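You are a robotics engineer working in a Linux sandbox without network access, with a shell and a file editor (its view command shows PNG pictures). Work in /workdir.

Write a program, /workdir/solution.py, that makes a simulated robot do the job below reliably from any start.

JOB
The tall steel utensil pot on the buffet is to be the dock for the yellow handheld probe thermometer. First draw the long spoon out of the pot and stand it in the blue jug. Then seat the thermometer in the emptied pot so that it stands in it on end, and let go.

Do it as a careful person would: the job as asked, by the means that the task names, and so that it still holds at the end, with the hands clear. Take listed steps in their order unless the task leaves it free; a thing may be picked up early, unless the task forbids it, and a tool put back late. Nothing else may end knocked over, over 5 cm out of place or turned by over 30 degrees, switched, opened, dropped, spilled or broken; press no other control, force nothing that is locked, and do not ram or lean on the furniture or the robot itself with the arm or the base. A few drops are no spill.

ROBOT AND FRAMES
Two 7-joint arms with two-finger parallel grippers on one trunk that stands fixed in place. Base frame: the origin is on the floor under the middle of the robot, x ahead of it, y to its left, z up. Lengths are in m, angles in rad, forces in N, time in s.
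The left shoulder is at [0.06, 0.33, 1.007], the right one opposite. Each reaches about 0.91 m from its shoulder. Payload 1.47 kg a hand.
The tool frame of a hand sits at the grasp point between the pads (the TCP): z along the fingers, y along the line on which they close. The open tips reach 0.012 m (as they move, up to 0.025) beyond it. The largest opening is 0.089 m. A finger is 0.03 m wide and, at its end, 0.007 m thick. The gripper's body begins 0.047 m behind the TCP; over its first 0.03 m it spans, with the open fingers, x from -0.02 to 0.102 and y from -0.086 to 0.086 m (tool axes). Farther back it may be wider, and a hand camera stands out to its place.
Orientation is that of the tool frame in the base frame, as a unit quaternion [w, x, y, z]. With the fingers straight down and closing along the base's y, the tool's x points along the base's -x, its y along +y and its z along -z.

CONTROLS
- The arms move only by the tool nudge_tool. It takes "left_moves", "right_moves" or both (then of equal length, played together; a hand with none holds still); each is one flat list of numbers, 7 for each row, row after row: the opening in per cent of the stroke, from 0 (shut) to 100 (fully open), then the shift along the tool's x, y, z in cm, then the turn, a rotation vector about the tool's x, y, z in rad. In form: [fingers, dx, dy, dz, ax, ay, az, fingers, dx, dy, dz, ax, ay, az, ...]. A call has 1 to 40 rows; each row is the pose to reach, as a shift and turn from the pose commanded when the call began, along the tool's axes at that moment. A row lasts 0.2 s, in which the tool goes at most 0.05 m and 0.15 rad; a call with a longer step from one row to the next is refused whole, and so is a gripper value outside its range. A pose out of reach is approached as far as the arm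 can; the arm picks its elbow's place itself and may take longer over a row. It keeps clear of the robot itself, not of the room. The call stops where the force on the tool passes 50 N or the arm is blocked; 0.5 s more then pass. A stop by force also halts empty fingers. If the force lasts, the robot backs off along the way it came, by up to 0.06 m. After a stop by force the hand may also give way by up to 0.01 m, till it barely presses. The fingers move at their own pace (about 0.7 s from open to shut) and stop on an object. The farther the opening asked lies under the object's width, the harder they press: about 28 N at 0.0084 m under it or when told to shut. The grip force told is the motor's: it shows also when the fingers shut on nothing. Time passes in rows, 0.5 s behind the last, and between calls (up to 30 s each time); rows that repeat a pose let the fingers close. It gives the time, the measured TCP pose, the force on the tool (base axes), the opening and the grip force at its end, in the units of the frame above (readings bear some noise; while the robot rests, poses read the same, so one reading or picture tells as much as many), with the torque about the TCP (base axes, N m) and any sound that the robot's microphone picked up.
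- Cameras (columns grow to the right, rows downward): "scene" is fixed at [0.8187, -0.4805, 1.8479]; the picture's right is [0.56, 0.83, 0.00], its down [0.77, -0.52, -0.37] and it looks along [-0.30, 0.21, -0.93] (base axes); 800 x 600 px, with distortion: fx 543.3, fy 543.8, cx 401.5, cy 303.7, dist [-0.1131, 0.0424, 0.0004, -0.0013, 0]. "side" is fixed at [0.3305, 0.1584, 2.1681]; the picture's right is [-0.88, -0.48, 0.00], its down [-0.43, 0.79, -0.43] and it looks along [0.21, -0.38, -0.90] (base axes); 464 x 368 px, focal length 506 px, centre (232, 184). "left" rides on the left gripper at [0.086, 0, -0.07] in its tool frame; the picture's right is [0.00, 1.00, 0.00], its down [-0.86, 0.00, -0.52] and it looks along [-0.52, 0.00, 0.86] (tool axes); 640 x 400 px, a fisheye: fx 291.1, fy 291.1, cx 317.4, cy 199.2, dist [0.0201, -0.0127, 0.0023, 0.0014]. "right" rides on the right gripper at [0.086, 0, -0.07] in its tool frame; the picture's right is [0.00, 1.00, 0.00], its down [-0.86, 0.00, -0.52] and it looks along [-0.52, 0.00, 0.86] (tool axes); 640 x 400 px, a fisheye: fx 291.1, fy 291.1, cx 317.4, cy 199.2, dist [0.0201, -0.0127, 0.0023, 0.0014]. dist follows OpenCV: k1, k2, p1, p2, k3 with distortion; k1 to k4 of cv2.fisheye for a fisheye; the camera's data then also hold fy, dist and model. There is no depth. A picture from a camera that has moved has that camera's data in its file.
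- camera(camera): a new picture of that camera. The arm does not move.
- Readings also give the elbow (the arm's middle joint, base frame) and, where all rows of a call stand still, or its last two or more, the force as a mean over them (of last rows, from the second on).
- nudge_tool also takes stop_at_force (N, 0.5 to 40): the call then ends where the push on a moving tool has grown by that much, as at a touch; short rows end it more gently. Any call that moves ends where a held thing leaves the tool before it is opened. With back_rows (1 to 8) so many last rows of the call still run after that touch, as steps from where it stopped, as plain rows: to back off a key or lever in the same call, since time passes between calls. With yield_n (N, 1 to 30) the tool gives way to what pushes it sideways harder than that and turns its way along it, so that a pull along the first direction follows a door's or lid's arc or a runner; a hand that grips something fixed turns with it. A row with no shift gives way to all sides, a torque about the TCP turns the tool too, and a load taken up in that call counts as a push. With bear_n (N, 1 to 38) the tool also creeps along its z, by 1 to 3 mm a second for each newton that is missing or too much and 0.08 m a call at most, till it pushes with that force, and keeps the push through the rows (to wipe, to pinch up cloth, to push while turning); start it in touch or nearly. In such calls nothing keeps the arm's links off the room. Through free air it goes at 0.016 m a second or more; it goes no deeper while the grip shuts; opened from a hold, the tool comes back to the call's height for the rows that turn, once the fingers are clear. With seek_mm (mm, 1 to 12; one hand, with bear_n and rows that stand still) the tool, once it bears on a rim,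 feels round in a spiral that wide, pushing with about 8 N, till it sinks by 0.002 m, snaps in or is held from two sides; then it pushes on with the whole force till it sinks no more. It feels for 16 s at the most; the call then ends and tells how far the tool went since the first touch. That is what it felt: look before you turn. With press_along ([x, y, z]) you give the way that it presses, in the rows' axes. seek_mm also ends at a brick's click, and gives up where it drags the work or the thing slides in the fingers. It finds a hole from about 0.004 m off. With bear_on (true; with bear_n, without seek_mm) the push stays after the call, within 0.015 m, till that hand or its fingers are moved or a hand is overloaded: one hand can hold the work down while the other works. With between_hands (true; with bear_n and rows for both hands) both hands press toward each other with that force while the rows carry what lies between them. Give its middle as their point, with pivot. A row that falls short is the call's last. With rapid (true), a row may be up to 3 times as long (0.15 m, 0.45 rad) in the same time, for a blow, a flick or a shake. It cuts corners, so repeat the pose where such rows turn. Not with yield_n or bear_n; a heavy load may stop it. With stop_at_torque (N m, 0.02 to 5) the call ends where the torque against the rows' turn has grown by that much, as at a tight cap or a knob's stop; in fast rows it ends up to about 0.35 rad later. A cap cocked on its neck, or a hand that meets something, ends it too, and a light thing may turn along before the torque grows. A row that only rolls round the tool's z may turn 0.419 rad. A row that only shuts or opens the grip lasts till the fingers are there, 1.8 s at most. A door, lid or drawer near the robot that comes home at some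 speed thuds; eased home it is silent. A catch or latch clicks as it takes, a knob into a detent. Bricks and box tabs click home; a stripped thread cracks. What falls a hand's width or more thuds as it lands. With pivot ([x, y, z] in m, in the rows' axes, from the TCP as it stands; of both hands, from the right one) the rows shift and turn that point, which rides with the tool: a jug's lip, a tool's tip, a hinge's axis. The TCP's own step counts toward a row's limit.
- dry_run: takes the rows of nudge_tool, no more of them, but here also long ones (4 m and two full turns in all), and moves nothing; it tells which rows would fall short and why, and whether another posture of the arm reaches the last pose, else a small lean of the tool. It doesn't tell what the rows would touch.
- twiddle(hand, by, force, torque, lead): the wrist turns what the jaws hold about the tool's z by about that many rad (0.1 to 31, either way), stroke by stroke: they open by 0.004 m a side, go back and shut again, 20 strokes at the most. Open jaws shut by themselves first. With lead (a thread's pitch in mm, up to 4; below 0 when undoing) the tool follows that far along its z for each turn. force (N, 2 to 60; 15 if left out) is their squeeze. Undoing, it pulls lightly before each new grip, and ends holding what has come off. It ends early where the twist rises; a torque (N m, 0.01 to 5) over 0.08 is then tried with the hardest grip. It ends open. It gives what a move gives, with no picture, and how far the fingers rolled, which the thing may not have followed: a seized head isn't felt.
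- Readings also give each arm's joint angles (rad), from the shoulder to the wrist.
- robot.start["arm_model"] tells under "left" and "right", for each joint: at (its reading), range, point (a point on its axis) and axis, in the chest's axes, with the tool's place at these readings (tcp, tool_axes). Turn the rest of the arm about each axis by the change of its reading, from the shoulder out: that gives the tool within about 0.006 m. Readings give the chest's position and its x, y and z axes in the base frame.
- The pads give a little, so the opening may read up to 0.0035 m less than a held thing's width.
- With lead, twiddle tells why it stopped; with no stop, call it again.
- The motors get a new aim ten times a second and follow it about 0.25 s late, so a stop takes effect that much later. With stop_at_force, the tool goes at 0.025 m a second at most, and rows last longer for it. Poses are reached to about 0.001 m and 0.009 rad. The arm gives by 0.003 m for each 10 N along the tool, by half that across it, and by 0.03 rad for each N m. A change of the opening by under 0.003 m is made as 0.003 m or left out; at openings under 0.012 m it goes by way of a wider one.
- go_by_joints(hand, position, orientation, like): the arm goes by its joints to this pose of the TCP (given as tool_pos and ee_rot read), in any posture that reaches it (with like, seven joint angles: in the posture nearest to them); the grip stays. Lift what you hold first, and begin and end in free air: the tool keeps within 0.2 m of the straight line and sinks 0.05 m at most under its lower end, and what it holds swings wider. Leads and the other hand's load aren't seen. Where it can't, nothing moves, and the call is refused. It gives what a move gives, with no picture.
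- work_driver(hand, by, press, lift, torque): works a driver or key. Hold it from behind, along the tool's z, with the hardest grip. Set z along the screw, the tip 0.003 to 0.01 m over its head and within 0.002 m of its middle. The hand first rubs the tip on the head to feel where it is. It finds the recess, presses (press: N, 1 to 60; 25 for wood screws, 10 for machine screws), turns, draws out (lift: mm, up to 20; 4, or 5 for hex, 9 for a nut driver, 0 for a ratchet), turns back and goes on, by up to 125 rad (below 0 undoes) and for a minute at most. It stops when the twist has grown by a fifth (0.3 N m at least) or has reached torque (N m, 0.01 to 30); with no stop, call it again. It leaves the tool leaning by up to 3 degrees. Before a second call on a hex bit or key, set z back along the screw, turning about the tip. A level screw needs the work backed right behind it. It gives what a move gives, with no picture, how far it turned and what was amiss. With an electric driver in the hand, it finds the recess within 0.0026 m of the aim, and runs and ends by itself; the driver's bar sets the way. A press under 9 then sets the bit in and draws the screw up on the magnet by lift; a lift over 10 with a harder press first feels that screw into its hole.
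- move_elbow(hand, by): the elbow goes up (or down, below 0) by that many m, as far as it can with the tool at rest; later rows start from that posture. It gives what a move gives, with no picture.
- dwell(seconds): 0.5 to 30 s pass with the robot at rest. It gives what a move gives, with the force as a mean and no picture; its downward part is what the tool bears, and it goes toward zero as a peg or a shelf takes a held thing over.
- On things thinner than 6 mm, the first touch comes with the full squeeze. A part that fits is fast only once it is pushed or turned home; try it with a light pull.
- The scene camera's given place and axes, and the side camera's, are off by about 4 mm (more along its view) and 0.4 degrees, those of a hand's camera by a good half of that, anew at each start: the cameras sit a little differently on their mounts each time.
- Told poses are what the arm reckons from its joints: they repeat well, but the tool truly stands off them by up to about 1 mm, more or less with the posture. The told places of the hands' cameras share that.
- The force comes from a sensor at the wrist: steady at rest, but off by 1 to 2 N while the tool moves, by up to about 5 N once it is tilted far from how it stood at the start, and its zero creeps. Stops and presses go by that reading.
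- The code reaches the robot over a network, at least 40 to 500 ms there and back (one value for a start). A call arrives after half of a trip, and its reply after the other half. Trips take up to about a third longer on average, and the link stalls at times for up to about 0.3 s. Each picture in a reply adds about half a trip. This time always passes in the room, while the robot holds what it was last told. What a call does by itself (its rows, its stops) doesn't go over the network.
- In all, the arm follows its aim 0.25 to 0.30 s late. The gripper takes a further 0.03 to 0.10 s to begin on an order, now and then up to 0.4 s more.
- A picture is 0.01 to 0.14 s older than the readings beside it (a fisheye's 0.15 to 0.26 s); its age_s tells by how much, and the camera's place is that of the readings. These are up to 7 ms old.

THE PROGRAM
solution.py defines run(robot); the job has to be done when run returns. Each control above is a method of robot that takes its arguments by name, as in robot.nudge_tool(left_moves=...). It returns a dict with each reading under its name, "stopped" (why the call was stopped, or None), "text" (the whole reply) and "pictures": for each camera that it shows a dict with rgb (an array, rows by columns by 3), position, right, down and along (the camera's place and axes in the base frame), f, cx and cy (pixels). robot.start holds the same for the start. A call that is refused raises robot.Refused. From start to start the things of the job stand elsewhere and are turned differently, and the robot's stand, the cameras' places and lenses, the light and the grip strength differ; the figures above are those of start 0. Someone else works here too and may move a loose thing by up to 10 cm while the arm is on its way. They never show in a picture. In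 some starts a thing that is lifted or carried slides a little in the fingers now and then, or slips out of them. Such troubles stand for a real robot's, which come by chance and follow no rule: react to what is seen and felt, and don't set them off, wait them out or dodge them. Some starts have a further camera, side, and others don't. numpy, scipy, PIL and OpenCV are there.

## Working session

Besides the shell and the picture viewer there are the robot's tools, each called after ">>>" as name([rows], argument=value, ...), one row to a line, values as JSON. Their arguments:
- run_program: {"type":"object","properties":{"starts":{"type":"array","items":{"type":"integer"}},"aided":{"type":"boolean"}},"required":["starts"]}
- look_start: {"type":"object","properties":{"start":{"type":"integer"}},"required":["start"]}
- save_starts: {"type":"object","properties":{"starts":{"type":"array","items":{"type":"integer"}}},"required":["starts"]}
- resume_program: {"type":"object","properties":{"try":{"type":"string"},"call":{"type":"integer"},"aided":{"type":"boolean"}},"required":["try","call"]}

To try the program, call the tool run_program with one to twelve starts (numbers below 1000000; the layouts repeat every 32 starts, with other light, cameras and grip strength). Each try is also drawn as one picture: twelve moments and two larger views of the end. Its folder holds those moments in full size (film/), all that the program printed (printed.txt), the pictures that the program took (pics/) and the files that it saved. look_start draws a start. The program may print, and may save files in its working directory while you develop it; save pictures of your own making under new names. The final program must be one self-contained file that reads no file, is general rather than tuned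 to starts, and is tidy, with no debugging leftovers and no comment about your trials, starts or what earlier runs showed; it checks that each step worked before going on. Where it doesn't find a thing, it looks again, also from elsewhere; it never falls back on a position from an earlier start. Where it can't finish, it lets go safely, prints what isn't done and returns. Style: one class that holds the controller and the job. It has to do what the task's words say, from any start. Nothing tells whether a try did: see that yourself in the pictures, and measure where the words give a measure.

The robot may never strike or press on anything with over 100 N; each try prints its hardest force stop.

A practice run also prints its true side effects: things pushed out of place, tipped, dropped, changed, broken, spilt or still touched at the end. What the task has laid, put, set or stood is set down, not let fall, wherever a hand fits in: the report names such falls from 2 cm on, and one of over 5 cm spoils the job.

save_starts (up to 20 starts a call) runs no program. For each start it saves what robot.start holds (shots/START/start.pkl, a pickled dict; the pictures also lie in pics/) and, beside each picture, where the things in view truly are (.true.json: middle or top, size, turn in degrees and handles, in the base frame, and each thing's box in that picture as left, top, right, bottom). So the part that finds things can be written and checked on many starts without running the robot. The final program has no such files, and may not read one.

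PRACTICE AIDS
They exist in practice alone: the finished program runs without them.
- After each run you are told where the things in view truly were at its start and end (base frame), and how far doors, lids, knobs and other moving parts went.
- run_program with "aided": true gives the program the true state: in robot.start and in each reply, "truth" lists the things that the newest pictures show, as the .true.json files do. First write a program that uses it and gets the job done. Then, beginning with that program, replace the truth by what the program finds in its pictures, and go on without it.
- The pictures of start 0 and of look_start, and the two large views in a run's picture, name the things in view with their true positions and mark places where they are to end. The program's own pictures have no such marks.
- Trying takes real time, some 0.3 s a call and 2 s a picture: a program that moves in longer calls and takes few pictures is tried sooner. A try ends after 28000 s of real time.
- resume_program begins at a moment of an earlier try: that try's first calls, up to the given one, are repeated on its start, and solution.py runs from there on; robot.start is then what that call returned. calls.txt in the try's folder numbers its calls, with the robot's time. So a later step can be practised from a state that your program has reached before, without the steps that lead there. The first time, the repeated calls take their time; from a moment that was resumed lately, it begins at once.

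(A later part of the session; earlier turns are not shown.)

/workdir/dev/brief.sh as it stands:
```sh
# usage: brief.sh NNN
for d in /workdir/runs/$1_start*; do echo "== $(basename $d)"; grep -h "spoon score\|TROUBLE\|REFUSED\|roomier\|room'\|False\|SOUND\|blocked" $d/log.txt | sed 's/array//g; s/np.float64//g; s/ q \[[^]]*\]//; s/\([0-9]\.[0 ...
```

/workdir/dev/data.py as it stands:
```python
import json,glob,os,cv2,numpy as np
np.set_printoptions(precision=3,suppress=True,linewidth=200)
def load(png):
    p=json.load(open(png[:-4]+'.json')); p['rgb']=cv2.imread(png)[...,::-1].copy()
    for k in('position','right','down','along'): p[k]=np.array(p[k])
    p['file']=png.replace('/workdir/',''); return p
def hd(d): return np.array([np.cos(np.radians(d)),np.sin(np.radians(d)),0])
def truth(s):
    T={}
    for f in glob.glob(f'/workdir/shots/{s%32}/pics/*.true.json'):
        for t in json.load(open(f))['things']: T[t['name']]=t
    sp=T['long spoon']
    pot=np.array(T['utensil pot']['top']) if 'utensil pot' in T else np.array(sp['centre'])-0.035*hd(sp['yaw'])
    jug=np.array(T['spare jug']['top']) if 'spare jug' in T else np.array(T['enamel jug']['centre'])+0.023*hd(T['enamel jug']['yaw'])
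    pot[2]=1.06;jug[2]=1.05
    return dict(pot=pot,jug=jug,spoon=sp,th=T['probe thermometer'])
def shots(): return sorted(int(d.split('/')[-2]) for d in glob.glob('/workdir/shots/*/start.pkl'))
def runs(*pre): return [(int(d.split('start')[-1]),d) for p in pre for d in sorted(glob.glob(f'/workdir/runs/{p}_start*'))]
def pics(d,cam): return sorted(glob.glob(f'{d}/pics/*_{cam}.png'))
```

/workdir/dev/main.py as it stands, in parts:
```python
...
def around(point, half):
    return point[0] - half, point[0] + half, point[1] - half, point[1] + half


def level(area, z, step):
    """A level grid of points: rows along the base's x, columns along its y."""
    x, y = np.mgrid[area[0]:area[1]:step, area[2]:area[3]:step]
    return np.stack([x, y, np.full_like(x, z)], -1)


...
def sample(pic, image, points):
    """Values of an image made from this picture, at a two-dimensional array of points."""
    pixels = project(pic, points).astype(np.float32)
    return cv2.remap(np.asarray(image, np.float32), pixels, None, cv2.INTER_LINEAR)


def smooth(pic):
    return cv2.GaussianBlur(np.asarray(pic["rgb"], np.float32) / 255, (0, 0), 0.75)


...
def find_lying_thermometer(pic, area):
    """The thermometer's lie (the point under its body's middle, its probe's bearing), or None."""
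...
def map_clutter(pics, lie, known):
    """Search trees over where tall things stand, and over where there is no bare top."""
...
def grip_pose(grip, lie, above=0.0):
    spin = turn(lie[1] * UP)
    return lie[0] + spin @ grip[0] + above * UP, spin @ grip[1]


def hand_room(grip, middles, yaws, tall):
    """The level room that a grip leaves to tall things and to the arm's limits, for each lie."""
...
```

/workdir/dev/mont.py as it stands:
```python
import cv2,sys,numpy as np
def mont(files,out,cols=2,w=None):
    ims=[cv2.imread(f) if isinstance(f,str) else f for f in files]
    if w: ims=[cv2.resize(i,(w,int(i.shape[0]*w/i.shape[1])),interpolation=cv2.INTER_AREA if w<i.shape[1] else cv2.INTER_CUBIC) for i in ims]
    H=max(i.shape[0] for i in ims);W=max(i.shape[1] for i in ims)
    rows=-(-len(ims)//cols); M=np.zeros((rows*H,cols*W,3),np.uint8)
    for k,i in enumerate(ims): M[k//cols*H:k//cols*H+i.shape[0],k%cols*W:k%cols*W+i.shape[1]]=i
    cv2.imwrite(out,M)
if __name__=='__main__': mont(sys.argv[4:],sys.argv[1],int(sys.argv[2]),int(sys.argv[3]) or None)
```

>>> run_program(starts=[1,6,7,8,10,13,16,17], aided=true)

```text
start 1: the program ran to its end; ended at 190 s after 113 calls; force stops 0; side effects: none; picture: runs/007_start1/film.png
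truly, at the start (base frame, m): long spoon middle [0.806, -0.244, 1.02], turned 115.0 degrees; spare jug top [0.504, -0.021, 0.905], turned 20.0 degrees; probe thermometer middle [0.335, -0.378, 0.909], turned 97.0 degrees; utensil pot top [0.821, -0.276, 0.904], turned 95.0 degrees; thermometer button middle [0.345, -0.463, 0.921], slid to -0.0 (shut 0.0, open 0.003); cake cover middle [0.536, -0.624, 0.984], turned -132.0 degrees; bread tongs middle [0.556, -0.392, 0.907], turned -5.0 degrees; enamel jug middle [0.483, -0.029, 0.975], turned 20.0 degrees; bread tongs arm middle [0.561, -0.373, 0.907], turned to -0.0 degrees (shut 0.0, open 14.0); banana bread piece middle [0.537, -0.585, 0.925], turned -135.0 degrees; banana bread piece middle [0.577, -0.54, 0.925], turned -131.0 degrees; banana bread piece middle [0.496, -0.629, 0.925], turned -133.0 degrees; margarine tub lid middle [0.468, 0.169, 0.961], turned -66.0 degrees; banana bread piece middle [0.456, -0.674, 0.925], turned -136.0 degrees; cheese slice middle [0.349, 0.189, 0.927], turned 66.0 degrees; cheese slice middle [0.351, 0.187, 0.918], turned -12.0 degrees
truly, at the end (base frame, m): long spoon middle [0.525, 0.003, 1.018], turned -133.0 degrees; spare jug top [0.504, -0.021, 0.905], turned 20.0 degrees; probe thermometer middle [0.827, -0.281, 1.001], turned -165.0 degrees; utensil pot top [0.821, -0.276, 0.904], turned 95.0 degrees; cream cheese tub lid middle [0.468, 0.264, 0.981], turned -75.0 degrees; jam pouch middle [0.591, -0.238, 0.977], turned -96.0 degrees; cheese slice middle [0.349, 0.189, 0.927], turned 66.0 degrees; cheese slice middle [0.349, 0.209, 0.924], turned 40.0 degrees; margarine tub lid middle [0.468, 0.169, 0.961], turned -66.0 degrees; cheese slice middle [0.361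, 0.2, 0.921], turned 14.0 degrees; cheese slice middle [0.351, 0.187, 0.918], turned -12.0 degrees; cheese slice middle [0.347, 0.207, 0.915], turned -38.0 degrees; jam pouch middle [0.643, -0.238, 0.977], turned -96.0 degrees; cheese slice middle [0.36, 0.204, 0.912], turned -64.0 degrees; cheese slice middle [0.353, 0.187, 0.909], turned -90.0 degrees; cream cheese tub middle [0.468, 0.264, 0.943], turned -75.0 degrees
truly, parts that move: thermometer button slides from 0 (shut) to 3 (open) mm: -0 at the start, -0 to -0 on the way, -0 at the end; bread tongs arm turns from 0 (shut) to 14 (open) degrees: -0 at the start, -0 to -0 on the way, -0 at the end; bread box lid turns from 0 (shut) to 88 (open) degrees: -0 at the start, -0 to -0 on the way, -0 at the end; toaster lever slides from 0 (shut) to 76 (open) mm: -0 at the start, -0 to -0 on the way, -0 at the end; toaster cancel button slides from 0 (shut) to 2 (open) mm: -0 at the start, -0 to -0 on the way, -0 at the end; toaster browning dial turns from 0 (shut) to 250 (open) degrees: 100 at the start, 100 to 100 on the way, 100 at the end; toaster oven temperature dial turns from 0 (shut) to 270 (open) degrees: 0 at the start, 0 to 0 on the way, 0 at the end; toaster oven timer dial turns from 0 (shut) to 270 (open) degrees: -0 at the start, -0 to -0 on the way, -0 at the end

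start 6: the program ran to its end; ended at 442 s after 313 calls; force stops 0; side effects: none; picture: runs/007_start6/film.png
truly, at the start (base frame, m): long spoon middle [0.822, -0.315, 1.02], turned 117.0 degrees; probe thermometer middle [0.328, -0.552, 0.909], turned -84.0 degrees; utensil pot top [0.838, -0.346, 0.904], turned 97.0 degrees; enamel jug middle [0.425, -0.333, 0.975], turned -156.0 degrees; thermometer button middle [0.319, -0.467, 0.921], slid to -0.0 (shut 0.0, open 0.003); margarine tub lid middle [0.468, 0.069, 0.961], turned -66.0 degrees; cheese slice middle [0.349, 0.089, 0.927], turned 66.0 degrees; jam pouch middle [0.591, -0.339, 0.977], turned -96.0 degrees; cheese slice middle [0.351, 0.087, 0.918], turned -12.0 degrees; cheese slice middle [0.349, 0.109, 0.924], turned 40.0 degrees; cheese slice middle [0.361, 0.1, 0.921], turned 14.0 degrees; bread tongs middle [0.556, -0.492, 0.907], turned -5.0 degrees; cream cheese tub lid middle [0.468, 0.164, 0.981], turned -75.0 degrees; cheese slice middle [0.347, 0.107, 0.915], turned -38.0 degrees; cheese slice middle [0.353, 0.087, 0.909], turned -90.0 degrees; bread tongs arm middle [0.561, -0.473, 0.907], turned to -0.0 degrees (shut 0.0, open 14.0)
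truly, at the end (base frame, m): long spoon middle [0.427, -0.317, 1.02], turned -132.0 degrees; spare jug top [0.404, -0.342, 0.905], turned -156.0 degrees; probe thermometer middle [0.328, -0.552, 0.909], turned -84.0 degrees; utensil pot top [0.838, -0.346, 0.904], turned 98.0 degrees; enamel jug middle [0.425, -0.333, 0.975], turned -156.0 degrees; cream cheese tub lid middle [0.468, 0.164, 0.981], turned -75.0 degrees; jam pouch middle [0.591, -0.339, 0.977], turned -96.0 degrees; cheese slice middle [0.349, 0.109, 0.924], turned 40.0 degrees; cheese slice middle [0.349, 0.089, 0.927], turned 66.0 degrees; jam pouch middle [0.643, -0.339, 0.977], turned -96.0 degrees; cheese slice middle [0.361, 0.1, 0.921], turned 14.0 degrees; cheese slice middle [0.347, 0.107, 0.915], turned -38.0 degrees; cream cheese tub middle [0.468, 0.164, 0.943], turned -75.0 degrees; cheese slice middle [0.351, 0.087, 0.918], turned -12.0 degrees; margarine tub lid middle [0.468, 0.069, 0.961], turned -66.0 degrees; cheese slice middle [0.36, 0.104, 0.912], turned -64.0 degrees
truly, parts that move: thermometer button slides from 0 (shut) to 3 (open) mm: -0 at the start, -0 to -0 on the way, -0 at the end; bread tongs arm turns from 0 (shut) to 14 (open) degrees: -0 at the start, -0 to -0 on the way, -0 at the end; bread box lid turns from 0 (shut) to 88 (open) degrees: -0 at the start, -0 to -0 on the way, -0 at the end; toaster browning dial turns from 0 (shut) to 250 (open) degrees: 100 at the start, 100 to 100 on the way, 100 at the end; toaster cancel button slides from 0 (shut) to 2 (open) mm: -0 at the start, -0 to -0 on the way, -0 at the end; toaster oven temperature dial turns from 0 (shut) to 270 (open) degrees: -0 at the start, -0 to -0 on the way, -0 at the end
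trouble: dock_thermometer the thermometer is no longer where it was seen
trouble: dock_thermometer the thermometer is no longer where it was seen
trouble: dock_thermometer the thermometer is no longer where it was seen
trouble: dock_thermometer the thermometer is no longer where it was seen
trouble: dock_thermometer the thermometer is no longer where it was seen
trouble: dock_thermometer the thermometer is no longer where it was seen
trouble: dock_thermometer the thermometer is no longer where it was seen
trouble: dock_thermometer the thermometer is no longer where it was seen
trouble: dock_thermometer the thermometer is no longer where it was seen
trouble: dock_thermometer the thermometer is no longer where it was seen
trouble: dock_thermometer the thermometer is no longer where it was seen
trouble: dock_thermometer the thermometer is no longer where it was seen
Not done: seating the thermometer in the pot (the thermometer is no longer where it was seen).

start 7: the program ran to its end; ended at 344 s after 313 calls; force stops 0; side effects: none; picture: runs/007_start7/film.png
truly, at the start (base frame, m): long spoon middle [0.76, -0.126, 1.02], turned 99.0 degrees; spare jug top [0.568, -0.185, 0.905], turned 6.0 degrees; probe thermometer middle [0.45, -0.37, 0.909], turned 10.0 degrees; margarine tub lid middle [0.518, 0.069, 0.961], turned -66.0 degrees; cheese slice middle [0.399, 0.089, 0.927], turned 66.0 degrees; cheese slice middle [0.401, 0.087, 0.918], turned -12.0 degrees; cheese slice middle [0.399, 0.109, 0.924], turned 40.0 degrees; cheese slice middle [0.411, 0.1, 0.921], turned 14.0 degrees; cheese slice middle [0.397, 0.107, 0.915], turned -38.0 degrees; cheese slice middle [0.403, 0.087, 0.909], turned -90.0 degrees; cream cheese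 tub lid middle [0.518, 0.164, 0.981], turned -75.0 degrees; cheese slice middle [0.41, 0.104, 0.912], turned -64.0 degrees; margarine tub middle [0.518, 0.069, 0.933], turned -66.0 degrees; cheese platter middle [0.458, 0.104, 0.908], turned -90.0 degrees; cream cheese tub middle [0.518, 0.164, 0.943], turned -75.0 degrees; thermometer button middle [0.366, -0.386, 0.921], slid to -0.0 (shut 0.0, open 0.003)
truly, at the end (base frame, m): long spoon middle [0.598, -0.164, 1.021], turned 31.0 degrees; spare jug top [0.568, -0.185, 0.905], turned 6.0 degrees; probe thermometer middle [0.45, -0.37, 0.909], turned 10.0 degrees; enamel jug middle [0.545, -0.188, 0.975], turned 6.0 degrees; cream cheese tub lid middle [0.518, 0.164, 0.981], turned -75.0 degrees; jam pouch middle [0.641, -0.339, 0.977], turned -96.0 degrees; cheese slice middle [0.399, 0.109, 0.924], turned 40.0 degrees; cheese slice middle [0.399, 0.089, 0.927], turned 66.0 degrees; thermometer button middle [0.366, -0.386, 0.921], slid to -0.0 (shut 0.0, open 0.003); cheese slice middle [0.411, 0.1, 0.921], turned 14.0 degrees; cheese slice middle [0.397, 0.107, 0.915], turned -38.0 degrees; cheese slice middle [0.401, 0.087, 0.918], turned -12.0 degrees; cheese slice middle [0.41, 0.104, 0.912], turned -64.0 degrees; cheese slice middle [0.403, 0.087, 0.909], turned -90.0 degrees; jam pouch middle [0.693, -0.339, 0.977], turned -96.0 degrees; cream cheese tub middle [0.518, 0.164, 0.943], turned -75.0 degrees
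truly, parts that move: thermometer button slides from 0 (shut) to 3 (open) mm: -0 at the start, -0 to -0 on the way, -0 at the end; toaster lever slides from 0 (shut) to 76 (open) mm: -0 at the start, -0 to -0 on the way, -0 at the end; toaster browning dial turns from 0 (shut) to 250 (open) degrees: 100 at the start, 100 to 100 on the way, 100 at the end; toaster cancel button slides from 0 (shut) to 2 (open) mm: -0 at the start, -0 to -0 on the way, -0 at the end; bread tongs arm turns from 0 (shut) to 14 (open) degrees: -0 at the start, -0 to -0 on the way, -0 at the end
trouble: dock_thermometer the thermometer is no longer where it was seen
trouble: dock_thermometer the thermometer is no longer where it was seen
trouble: dock_thermometer the thermometer is no longer where it was seen
trouble: dock_thermometer the thermometer is no longer where it was seen
trouble: dock_thermometer the thermometer is no longer where it was seen
trouble: dock_thermometer the thermometer is no longer where it was seen
trouble: dock_thermometer the thermometer is no longer where it was seen
trouble: dock_thermometer the thermometer is no longer where it was seen
trouble: dock_thermometer the thermometer is no longer where it was seen
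trouble: dock_thermometer the thermometer is no longer where it was seen
trouble: dock_thermometer the thermometer is no longer where it was seen
trouble: dock_thermometer the thermometer is no longer where it was seen
Not done: seating the thermometer in the pot (the thermometer is no longer where it was seen).

start 8: the program ran to its end; ended at 184 s after 113 calls; force stops 0; side effects: none; picture: runs/007_start8/film.png
truly, at the start (base frame, m): long spoon middle [0.658, -0.138, 1.02], turned 136.0 degrees; spare jug top [0.46, -0.113, 0.905], turned 124.0 degrees; probe thermometer middle [0.351, -0.41, 0.909], turned 161.0 degrees; utensil pot top [0.683, -0.162, 0.904], turned 116.0 degrees; margarine tub lid middle [0.418, 0.069, 0.961], turned -66.0 degrees; cream cheese tub lid middle [0.418, 0.164, 0.981], turned -75.0 degrees; thermometer button middle [0.432, -0.437, 0.921], slid to -0.0 (shut 0.0, open 0.003); toaster lever middle [0.66, 0.068, 1.024], slid to -0.0 (shut 0.0, open 0.076); jam pouch middle [0.541, -0.339, 0.977], turned -96.0 degrees; margarine tub middle [0.418, 0.069, 0.933], turned -66.0 degrees; enamel jug middle [0.473, -0.132, 0.975], turned 124.0 degrees; cream cheese tub middle [0.418, 0.164, 0.943], turned -75.0 degrees; bread tongs middle [0.506, -0.492, 0.907], turned -5.0 degrees; bread tongs arm middle [0.511, -0.473, 0.907], turned to -0.0 degrees (shut 0.0, open 14.0); toaster middle [0.66, 0.086, 0.995], turned 0.0 degrees; jam pouch middle [0.593, -0.339, 0.977], turned -96.0 degrees
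truly, at the end (base frame, m): long spoon middle [0.475, -0.081, 1.02], turned -116.0 degrees; spare jug top [0.46, -0.113, 0.905], turned 124.0 degrees; probe thermometer middle [0.688, -0.16, 1.002], turned -152.0 degrees; utensil pot top [0.683, -0.161, 0.904], turned 117.0 degrees; cream cheese tub lid middle [0.418, 0.164, 0.981], turned -75.0 degrees; thermometer button middle [0.713, -0.145, 1.082], slid to -0.0 (shut 0.0, open 0.003); enamel jug middle [0.473, -0.132, 0.975], turned 124.0 degrees; jam pouch middle [0.541, -0.339, 0.977], turned -96.0 degrees; jam pouch middle [0.593, -0.339, 0.977], turned -96.0 degrees; cream cheese tub middle [0.418, 0.164, 0.943], turned -75.0 degrees; margarine tub lid middle [0.418, 0.069, 0.961], turned -66.0 degrees; cheese slice middle [0.299, 0.109, 0.924], turned 40.0 degrees; cheese slice middle [0.299, 0.089, 0.927], turned 66.0 degrees; cheese slice middle [0.311, 0.1, 0.921], turned 14.0 degrees; jam pouch middle [0.645, -0.339, 0.977], turned -96.0 degrees; cheese slice middle [0.297, 0.107, 0.915], turned -38.0 degrees
truly, parts that move: thermometer button slides from 0 (shut) to 3 (open) mm: -0 at the start, -0 to -0 on the way, -0 at the end; toaster lever slides from 0 (shut) to 76 (open) mm: -0 at the start, -0 to -0 on the way, -0 at the end; bread tongs arm turns from 0 (shut) to 14 (open) degrees: -0 at the start, -0 to -0 on the way, -0 at the end; toaster cancel button slides from 0 (shut) to 2 (open) mm: -0 at the start, -0 to -0 on the way, -0 at the end; toaster browning dial turns from 0 (shut) to 250 (open) degrees: 100 at the start, 100 to 100 on the way, 100 at the end; bread box lid turns from 0 (shut) to 88 (open) degrees: -0 at the start, -0 to -0 on the way, -0 at the end

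start 10: the program ran to its end; ended at 191 s after 128 calls; force stops 0; side effects: none; picture: runs/007_start10/film.png
truly, at the start (base frame, m): long spoon middle [0.668, -0.107, 1.02], turned -174.0 degrees; spare jug top [0.453, -0.207, 0.905], turned 12.0 degrees; probe thermometer middle [0.387, -0.416, 0.909], turned -173.0 degrees; utensil pot top [0.703, -0.103, 0.904], turned 166.0 degrees; napkin wad middle [0.384, 0.506, 0.983], turned -90.0 degrees; napkin wad middle [0.384, 0.523, 0.98], turned -90.0 degrees; napkin wad middle [0.384, 0.54, 0.977], turned -90.0 degrees; enamel jug middle [0.431, -0.211, 0.975], turned 12.0 degrees; napkin wad middle [0.384, 0.558, 0.974], turned -90.0 degrees; napkin holder middle [0.384, 0.532, 0.97], turned -90.0 degrees; thermometer button middle [0.472, -0.405, 0.921], slid to -0.0 (shut 0.0, open 0.003); jam pouch middle [0.591, -0.339, 0.977], turned -96.0 degrees; sugar sachet middle [0.529, 0.551, 0.972], turned -89.0 degrees; sugar sachet middle [0.529, 0.551, 0.967], turned -90.0 degrees; sugar sachet middle [0.529, 0.551, 0.962], turned -89.0 degrees; sugar sachet middle [0.529, 0.551, 0.957], turned -89.0 degrees
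truly, at the end (base frame, m): long spoon middle [0.468, -0.179, 1.019], turned -120.0 degrees; spare jug top [0.453, -0.207, 0.905], turned 12.0 degrees; probe thermometer middle [0.707, -0.102, 1.002], turned -130.0 degrees; utensil pot top [0.703, -0.103, 0.904], turned 166.0 degrees; napkin wad middle [0.384, 0.506, 0.983], turned -90.0 degrees; enamel jug middle [0.431, -0.211, 0.975], turned 12.0 degrees; napkin wad middle [0.384, 0.523, 0.98], turned -90.0 degrees; napkin wad middle [0.384, 0.54, 0.977], turned -90.0 degrees; napkin wad middle [0.384, 0.558, 0.974], turned -90.0 degrees; napkin holder middle [0.384, 0.532, 0.97], turned -90.0 degrees; jam pouch middle [0.591, -0.339, 0.977], turned -96.0 degrees; thermometer button middle [0.725, -0.079, 1.083], slid to -0.0 (shut 0.0, open 0.003); jam pouch middle [0.643, -0.339, 0.977], turned -96.0 degrees; sugar sachet middle [0.529, 0.551, 0.972], turned -89.0 degrees; sugar sachet middle [0.529, 0.551, 0.967], turned -90.0 degrees; sugar sachet middle [0.529, 0.551, 0.962], turned -89.0 degrees
truly, parts that move: thermometer button slides from 0 (shut) to 3 (open) mm: -0 at the start, -0 to -0 on the way, -0 at the end; bread tongs arm turns from 0 (shut) to 14 (open) degrees: -0 at the start, -0 to -0 on the way, -0 at the end; toaster lever slides from 0 (shut) to 76 (open) mm: -0 at the start, -0 to -0 on the way, -0 at the end; toaster cancel button slides from 0 (shut) to 2 (open) mm: -0 at the start, -0 to -0 on the way, -0 at the end; toaster browning dial turns from 0 (shut) to 250 (open) degrees: 100 at the start, 100 to 100 on the way, 100 at the end

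start 13: the program ran to its end; ended at 352 s after 299 calls; force stops 0; side effects: none; picture: runs/007_start13/film.png
truly, at the start (base frame, m): long spoon middle [0.803, -0.321, 1.02], turned 20.0 degrees; spare jug top [0.42, -0.203, 0.905], turned -19.0 degrees; probe thermometer middle [0.349, -0.369, 0.909], turned -22.0 degrees; utensil pot top [0.77, -0.333, 0.904], turned 0.0 degrees; margarine tub lid middle [0.418, 0.069, 0.961], turned -66.0 degrees; cream cheese tub lid middle [0.418, 0.164, 0.981], turned -75.0 degrees; margarine tub middle [0.418, 0.069, 0.933], turned -66.0 degrees; cheese slice middle [0.299, 0.089, 0.927], turned 66.0 degrees; cheese slice middle [0.311, 0.1, 0.921], turned 14.0 degrees; enamel jug middle [0.398, -0.196, 0.975], turned -19.0 degrees; cheese slice middle [0.301, 0.087, 0.918], turned -12.0 degrees; cheese slice middle [0.299, 0.109, 0.924], turned 40.0 degrees; cream cheese tub middle [0.418, 0.164, 0.943], turned -75.0 degrees; cheese platter middle [0.358, 0.104, 0.908], turned -90.0 degrees; cheese slice middle [0.303, 0.087, 0.909], turned -90.0 degrees; cheese slice middle [0.31, 0.104, 0.912], turned -64.0 degrees
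truly, at the end (base frame, m): long spoon middle [0.437, -0.174, 1.02], turned 65.0 degrees; spare jug top [0.42, -0.203, 0.905], turned -19.0 degrees; probe thermometer middle [0.349, -0.369, 0.909], turned -22.0 degrees; utensil pot top [0.77, -0.333, 0.904], turned 0.0 degrees; enamel jug middle [0.398, -0.196, 0.975], turned -19.0 degrees; cream cheese tub lid middle [0.418, 0.164, 0.981], turned -75.0 degrees; jam pouch middle [0.541, -0.339, 0.977], turned -96.0 degrees; jam pouch middle [0.593, -0.339, 0.977], turned -96.0 degrees; cream cheese tub middle [0.418, 0.164, 0.943], turned -75.0 degrees; margarine tub lid middle [0.418, 0.069, 0.961], turned -66.0 degrees; cheese slice middle [0.299, 0.109, 0.924], turned 40.0 degrees; cheese slice middle [0.299, 0.089, 0.927], turned 66.0 degrees; cheese slice middle [0.311, 0.1, 0.921], turned 14.0 degrees; jam pouch middle [0.645, -0.339, 0.977], turned -96.0 degrees; cheese slice middle [0.297, 0.107, 0.915], turned -38.0 degrees; cheese slice middle [0.301, 0.087, 0.918], turned -12.0 degrees
truly, parts that move: thermometer button slides from 0 (shut) to 3 (open) mm: -0 at the start, -0 to -0 on the way, -0 at the end; bread tongs arm turns from 0 (shut) to 14 (open) degrees: -0 at the start, -0 to -0 on the way, -0 at the end; bread box lid turns from 0 (shut) to 88 (open) degrees: -0 at the start, -0 to -0 on the way, -0 at the end; toaster lever slides from 0 (shut) to 76 (open) mm: -0 at the start, -0 to -0 on the way, -0 at the end; toaster browning dial turns from 0 (shut) to 250 (open) degrees: 100 at the start, 100 to 100 on the way, 100 at the end; toaster cancel button slides from 0 (shut) to 2 (open) mm: -0 at the start, -0 to -0 on the way, -0 at the end
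trouble: dock_thermometer the thermometer is no longer where it was seen
trouble: dock_thermometer the thermometer is no longer where it was seen
trouble: dock_thermometer the thermometer is no longer where it was seen
trouble: dock_thermometer the thermometer is no longer where it was seen
trouble: dock_thermometer the thermometer is no longer where it was seen
trouble: dock_thermometer the thermometer is no longer where it was seen
trouble: dock_thermometer the thermometer is no longer where it was seen
trouble: dock_thermometer the thermometer is no longer where it was seen
trouble: dock_thermometer the thermometer is no longer where it was seen
trouble: dock_thermometer the thermometer is no longer where it was seen
trouble: dock_thermometer the thermometer is no longer where it was seen
trouble: dock_thermometer the thermometer is no longer where it was seen
Not done: seating the thermometer in the pot (the thermometer is no longer where it was seen).

start 16: the program ran to its end; ended at 404 s after 313 calls; force stops 0; side effects: none; picture: runs/007_start16/film.png
truly, at the start (base frame, m): long spoon middle [0.831, -0.294, 1.02], turned -71.0 degrees; spare jug top [0.433, -0.139, 0.905], turned -138.0 degrees; probe thermometer middle [0.363, -0.405, 0.909], turned -12.0 degrees; utensil pot top [0.82, -0.261, 0.904], turned -91.0 degrees; margarine tub lid middle [0.418, 0.069, 0.961], turned -66.0 degrees; enamel jug middle [0.45, -0.124, 0.975], turned -138.0 degrees; margarine tub middle [0.418, 0.069, 0.933], turned -66.0 degrees; cream cheese tub lid middle [0.418, 0.164, 0.981], turned -75.0 degrees; cheese slice middle [0.299, 0.089, 0.927], turned 66.0 degrees; cheese slice middle [0.311, 0.1, 0.921], turned 14.0 degrees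; cheese slice middle [0.301, 0.087, 0.918], turned -12.0 degrees; cheese slice middle [0.299, 0.109, 0.924], turned 40.0 degrees; cheese platter middle [0.358, 0.104, 0.908], turned -90.0 degrees; cheese slice middle [0.303, 0.087, 0.909], turned -90.0 degrees; cheese slice middle [0.31, 0.104, 0.912], turned -64.0 degrees; cream cheese tub middle [0.418, 0.164, 0.943], turned -75.0 degrees
truly, at the end (base frame, m): long spoon middle [0.443, -0.107, 1.019], turned 67.0 degrees; spare jug top [0.433, -0.139, 0.905], turned -138.0 degrees; probe thermometer middle [0.363, -0.405, 0.909], turned -12.0 degrees; utensil pot top [0.82, -0.261, 0.904], turned -91.0 degrees; cream cheese tub lid middle [0.418, 0.164, 0.981], turned -75.0 degrees; enamel jug middle [0.45, -0.124, 0.975], turned -138.0 degrees; jam pouch middle [0.541, -0.338, 0.977], turned -96.0 degrees; jam pouch middle [0.593, -0.338, 0.977], turned -96.0 degrees; cream cheese tub middle [0.418, 0.164, 0.943], turned -75.0 degrees; margarine tub lid middle [0.418, 0.069, 0.961], turned -66.0 degrees; cheese slice middle [0.299, 0.109, 0.924], turned 40.0 degrees; cheese slice middle [0.299, 0.089, 0.927], turned 66.0 degrees; cheese slice middle [0.311, 0.1, 0.921], turned 14.0 degrees; jam pouch middle [0.645, -0.338, 0.977], turned -96.0 degrees; cheese slice middle [0.297, 0.107, 0.915], turned -38.0 degrees; cheese slice middle [0.301, 0.087, 0.918], turned -12.0 degrees
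truly, parts that move: thermometer button slides from 0 (shut) to 3 (open) mm: -0 at the start, -0 to -0 on the way, -0 at the end; bread tongs arm turns from 0 (shut) to 14 (open) degrees: -0 at the start, -0 to -0 on the way, -0 at the end; toaster browning dial turns from 0 (shut) to 250 (open) degrees: 100 at the start, 100 to 100 on the way, 100 at the end; toaster cancel button slides from 0 (shut) to 2 (open) mm: -0 at the start, -0 to -0 on the way, -0 at the end; toaster lever slides from 0 (shut) to 76 (open) mm: -0 at the start, -0 to -0 on the way, -0 at the end; bread box lid turns from 0 (shut) to 88 (open) degrees: -0 at the start, -0 to -0 on the way, -0 at the end
trouble: dock_thermometer the thermometer is no longer where it was seen
trouble: dock_thermometer the thermometer is no longer where it was seen
trouble: dock_thermometer the thermometer is no longer where it was seen
trouble: dock_thermometer the thermometer is no longer where it was seen
trouble: dock_thermometer the thermometer is no longer where it was seen
trouble: dock_thermometer the thermometer is no longer where it was seen
trouble: dock_thermometer the thermometer is no longer where it was seen
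trouble: dock_thermometer the thermometer is no longer where it was seen
trouble: dock_thermometer the thermometer is no longer where it was seen
trouble: dock_thermometer the thermometer is no longer where it was seen
trouble: dock_thermometer the thermometer is no longer where it was seen
trouble: dock_thermometer the thermometer is no longer where it was seen
Not done: seating the thermometer in the pot (the thermometer is no longer where it was seen).

start 17: the program ran to its end; ended at 235 s after 142 calls; force stops 0; side effects: none; picture: runs/007_start17/film.png
truly, at the start (base frame, m): long spoon middle [0.843, -0.294, 1.02], turned 84.0 degrees; spare jug top [0.462, -0.259, 0.905], turned 95.0 degrees; probe thermometer middle [0.37, -0.53, 0.909], turned -90.0 degrees; utensil pot top [0.84, -0.329, 0.904], turned 64.0 degrees; cheese slice middle [0.349, 0.039, 0.927], turned 66.0 degrees; margarine tub lid middle [0.468, 0.019, 0.961], turned -66.0 degrees; cheese slice middle [0.351, 0.037, 0.918], turned -12.0 degrees; cheese slice middle [0.349, 0.059, 0.924], turned 40.0 degrees; cheese slice middle [0.361, 0.05, 0.921], turned 14.0 degrees; cheese slice middle [0.353, 0.037, 0.909], turned -90.0 degrees; cheese slice middle [0.347, 0.057, 0.915], turned -38.0 degrees; cheese slice middle [0.36, 0.054, 0.912], turned -64.0 degrees; cream cheese tub lid middle [0.468, 0.114, 0.981], turned -75.0 degrees; margarine tub middle [0.468, 0.019, 0.933], turned -66.0 degrees; cheese platter middle [0.408, 0.054, 0.908], turned -90.0 degrees; thermometer button middle [0.37, -0.445, 0.921], slid to -0.0 (shut 0.0, open 0.003)
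truly, at the end (base frame, m): long spoon middle [0.485, -0.233, 1.02], turned 52.0 degrees; spare jug top [0.462, -0.259, 0.905], turned 96.0 degrees; probe thermometer middle [0.868, -0.324, 1.012], turned -170.0 degrees; utensil pot top [0.84, -0.329, 0.904], turned 64.0 degrees; enamel jug middle [0.464, -0.281, 0.975], turned 96.0 degrees; cream cheese tub lid middle [0.468, 0.114, 0.981], turned -75.0 degrees; jam pouch middle [0.591, -0.389, 0.977], turned -96.0 degrees; napkin wad middle [0.384, 0.456, 0.983], turned -90.0 degrees; jam pouch middle [0.643, -0.389, 0.977], turned -96.0 degrees; cheese slice middle [0.349, 0.059, 0.924], turned 40.0 degrees; cream cheese tub middle [0.468, 0.114, 0.943], turned -75.0 degrees; napkin wad middle [0.384, 0.473, 0.98], turned -90.0 degrees; cheese slice middle [0.349, 0.039, 0.927], turned 66.0 degrees; cheese slice middle [0.361, 0.05, 0.921], turned 14.0 degrees; cheese slice middle [0.347, 0.057, 0.915], turned -38.0 degrees; cheese slice middle [0.36, 0.054, 0.912], turned -64.0 degrees
truly, parts that move: thermometer button slides from 0 (shut) to 3 (open) mm: -0 at the start, -0 to 0.1 on the way, -0 at the end; bread box lid turns from 0 (shut) to 88 (open) degrees: -0 at the start, -0 to -0 on the way, -0 at the end; toaster browning dial turns from 0 (shut) to 250 (open) degrees: 100 at the start, 100 to 100 on the way, 100 at the end; toaster cancel button slides from 0 (shut) to 2 (open) mm: -0 at the start, -0 to -0 on the way, -0 at the end; toaster lever slides from 0 (shut) to 76 (open) mm: -0 at the start, -0 to -0 on the way, -0 at the end; bread tongs arm turns from 0 (shut) to 14 (open) degrees: -0 at the start, -0 to -0 on the way, -0 at the end
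trouble: dock_thermometer the held thing slipped out of the fingers
```

```bash
cd /workdir && sh dev/brief.sh 007 | uniq | awk '!s[substr($0,1,28) d]++ || /spoon score/ {print} /^==/{d=$0}'; for s in 1 8 10 17; do echo $s; grep "camera right" runs/007_start$s/log.txt | tail -6 | sed "s/.*thermometer',//" | tr '\n' ' '; done; echo; for s in 6 7 13 16; do grep -m1 -B6 TROUBLE runs/007_start$s/log.txt | cut -c1-150 | tail -4; done
```

```text
== 007_start1
spoon score 0.601 next 0.294 grip [ 0.801 -0.232 1.102]
spoon score 0.481 next 0.152 grip [0.541 0.019 1.096]
< survey_thermometer [] ((([ 0.340, -0.443, 0.9 ]), 1.686), 'room', (0.069))
== 007_start10
spoon score 0.435 next 0.294 grip [ 0.652 -0.106 1.102]
spoon score 0.541 next 0.183 grip [ 0.479 -0.158 1.099]
< survey_thermometer [] ((([ 0.448, -0.408, 0.9 ]), 3.270), 'room', (-7.639e-05))
< roomier_lie [] (([ 0.445, -0.407, 0.9 ]), (2.269))
== 007_start13
spoon score 0.433 next 0.327 grip [ 0.820 -0.317 1.104]
spoon score 0.398 next 0.198 grip [ 0.446 -0.158 1.104]
< survey_thermometer [] ((([ 0.295, -0.348 , 0.9 ]), 5.902), 'room', (-0.033))
TROUBLE dock_thermometer the thermometer is no longer where it was seen
== 007_start16
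spoon score 0.490 next 0.269 grip [ 0.835 -0.309 1.104]
spoon score 0.463 next 0.197 grip [ 0.448 -0.091 1.102]
< survey_thermometer [] ((([ 0.301, -0.394, 0.9 ]), 6.091), 'room', (-0.032))
TROUBLE dock_thermometer the thermometer is no longer where it was seen
== 007_start17
spoon score 0.534 next 0.293 grip [ 0.846 -0.282 1.104]
spoon score 0.477 next 0.148 grip [ 0.496 -0.224 1.104]
< survey_thermometer [] ((([ 0.368 , -0.472, 0.9 ]), 4.712), 'room', (0.047))
86 nudge t 137.3 [0.371, -0.445, 1.078] F [0.4, 0.9, 0.3] gap 0.0 22.5 elb 1.278 STOP stopped in row 8 (right hand): the held thing left the tool; the commanded pose is now the measured one [('SOUND',
TROUBLE dock_thermometer the held thing slipped out of the fingers
== 007_start6
spoon score 0.566 next 0.337 grip [ 0.819 -0.301 1.104]
spoon score 0.486 next 0.157 grip [ 0.440 -0.303 1.102]
< survey_thermometer [] ((([ 0.323, -0.492, 0.9 ]), 4.819), 'room', (-0.031))
TROUBLE dock_thermometer the thermometer is no longer where it was seen
== 007_start7
spoon score 0.508 next 0.224 grip [ 0.759 -0.113 1.104]
spoon score 0.374 next 0.143 grip [ 0.605 -0.159 1.105]
< survey_thermometer [] ((([ 0.388, -0.383, 0.9 ]), 0.165), 'room', (-0.028))
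TROUBLE dock_thermometer the thermometer is no longer where it was seen
== 007_start8
spoon score 0.542 next 0.244 grip [ 0.645 -0.125 1.104]
spoon score 0.444 next 0.196 grip [ 0.482 -0.067 1.102 ]
< survey_thermometer [] ((([ 0.407, -0.425, 0.9 ]), 2.830), 'room', (0.034))
1
 [0.646, -0.336, 1.253], -163.0, 63)]  [0.848, -0.273, 1.027], -163.0, 84)]  [0.827, -0.281, 1.001], -165.0, 62)]  [0.827, -0.281, 1.001], -165.0, 62)]  [0.827, -0.281, 1.001], -165.0, 62)]  [0.827, -0.281, 1.001], -165.0, 62)] 8
 [0.518, -0.251, 1.263], -150.0, 58)]  [0.7, -0.15, 1.047], -149.0, 81)]  [0.688, -0.16, 1.002], -152.0, 62)]  [0.688, -0.16, 1.002], -152.0, 62)]  [0.688, -0.16, 1.002], -152.0, 62)]  [0.688, -0.16, 1.002], -152.0, 62)] 10
 [0.588, -0.248, 1.26], -128.0, 58)]  [0.719, -0.085, 1.046], -127.0, 81)]  [0.707, -0.102, 1.002], -130.0, 62)]  [0.707, -0.102, 1.002], -130.0, 62)]  [0.707, -0.102, 1.002], -130.0, 62)]  [0.707, -0.102, 1.002], -130.0, 62)] 17
 [0.642, -0.373, 1.256], -166.0, 115)]  [0.868, -0.323, 1.038], -164.0, 92)]  [0.868, -0.324, 1.012], -170.0, 100)]  [0.868, -0.324, 1.012], -170.0, 100)]  [0.868, -0.324, 1.012], -170.0, 100)]  [0.868, -0.324, 1.012], -170.0, 100)] 
76    nudge  t 125.5 [0.3256, -0.5142, 1.0899] q [-0.07, -0.38, -0.57, 2.0, 0.07, 1.7, 0.88] F [-0.1, 0.2, 0.1] gap 0.0556 0.1 elb 1.295  
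78    camera right [('long spoon', [0.427, -0.317, 1.02], -132.0, 13), ('probe thermometer', [0.328, -0.552, 0.909], -84.0, 0)]
< find_lying_thermometer [] None
TROUBLE dock_thermometer the thermometer is no longer where it was seen
76    nudge  t 98.5 [0.4104, -0.379, 1.0907] q [0.03, -0.13, -0.1, 1.8, -0.1, 1.81, -0.24] F [0.1, -0.1, -0.2] gap 0.0556 0.0 elb 1.3039  
78    camera right [('long spoon', [0.598, -0.164, 1.021], 31.0, 9), ('probe thermometer', [0.45, -0.37, 0.909], 10.0, 0)]
< find_lying_thermometer [] None
TROUBLE dock_thermometer the thermometer is no longer where it was seen
73    nudge  t 105.0 [0.3159, -0.3568, 1.0904] q [0.19, -0.47, -0.27, 2.09, -0.01, 1.84, 0.34] F [0.5, 0.1, 0.0] gap 0.0555 0.1 elb 1.2911  
75    camera right [('long spoon', [0.437, -0.174, 1.02], 65.0, 13), ('probe thermometer', [0.349, -0.369, 0.909], -22.0, 0)]
< find_lying_thermometer [] None
TROUBLE dock_thermometer the thermometer is no longer where it was seen
76    nudge  t 116.0 [0.3226, -0.3981, 1.0901] q [-0.27, -0.39, 0.02, 2.04, -0.01, 1.84, -0.06] F [-0.2, 0.2, 0.4] gap 0.0561 0.1 elb 1.2981  
78    camera right [('long spoon', [0.443, -0.107, 1.019], 67.0, 14), ('probe thermometer', [0.363, -0.405, 0.909], -12.0, 0)]
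< find_lying_thermometer [] None
TROUBLE dock_thermometer the thermometer is no longer where it was seen
```

```bash
cd /workdir/dev && cat > t_map.py <<'E'
from data import *; import main as V, sys
from mont import mont
ims=[]
for d in sys.argv[1:]:
    P=[load(f) for f in pics('../runs/'+d,'right')[:24]]
    k=[i for i,p in enumerate(P) if abs(p['position'][2]-1.332)<0.004 and abs(p['along'][2]+0.988)<0.004][:3]
    views=[P[i] for i in k]; lie=V.find_lying_thermometer(views[-1],V.BUFFET)
    tall,cov=V.map_clutter(views,lie,np.array([[2,2,0.]]))
    A=V.around(lie[0],0.3); g=V.level(A,0.9,0.0015); im=(V.sample(views[-1],V.smooth(views[-1]),g)[...,::-1]*255).astype(np.uint8).copy()
    px=lambda q:(int((q[1]-A[2])/.0015),int((q[0]-A[0])/.0015))
    for q in cov.data: cv2.circle(im,px(q),0,(255,255,0),-1)
    for q in tall.data: cv2.circle(im,px(q),1,(0,0,255),-1)
    p,R=V.grip_pose(V.END_GRIP,lie)
    for b in V.HAND: cv2.circle(im,px(p+R@b[:3]),int(b[3]/.0015),(0,255,0),1)
    cv2.putText(im,'%s %.3f'%(d,V.hand_room(V.END_GRIP,*lie,tall)),(5,390),0,.6,(255,255,255),2)
    ims.append(im[:400,:400])
    if len(sys.argv)<=7: ims.append(P[k[-1]+1]['rgb'][:,120:520,::-1])
mont(ims,'a.png',4)
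E
python3 t_map.py 007_start6 007_start7 007_start10 007_start13 006_start0 007_start8
```

```text
(no output)
```

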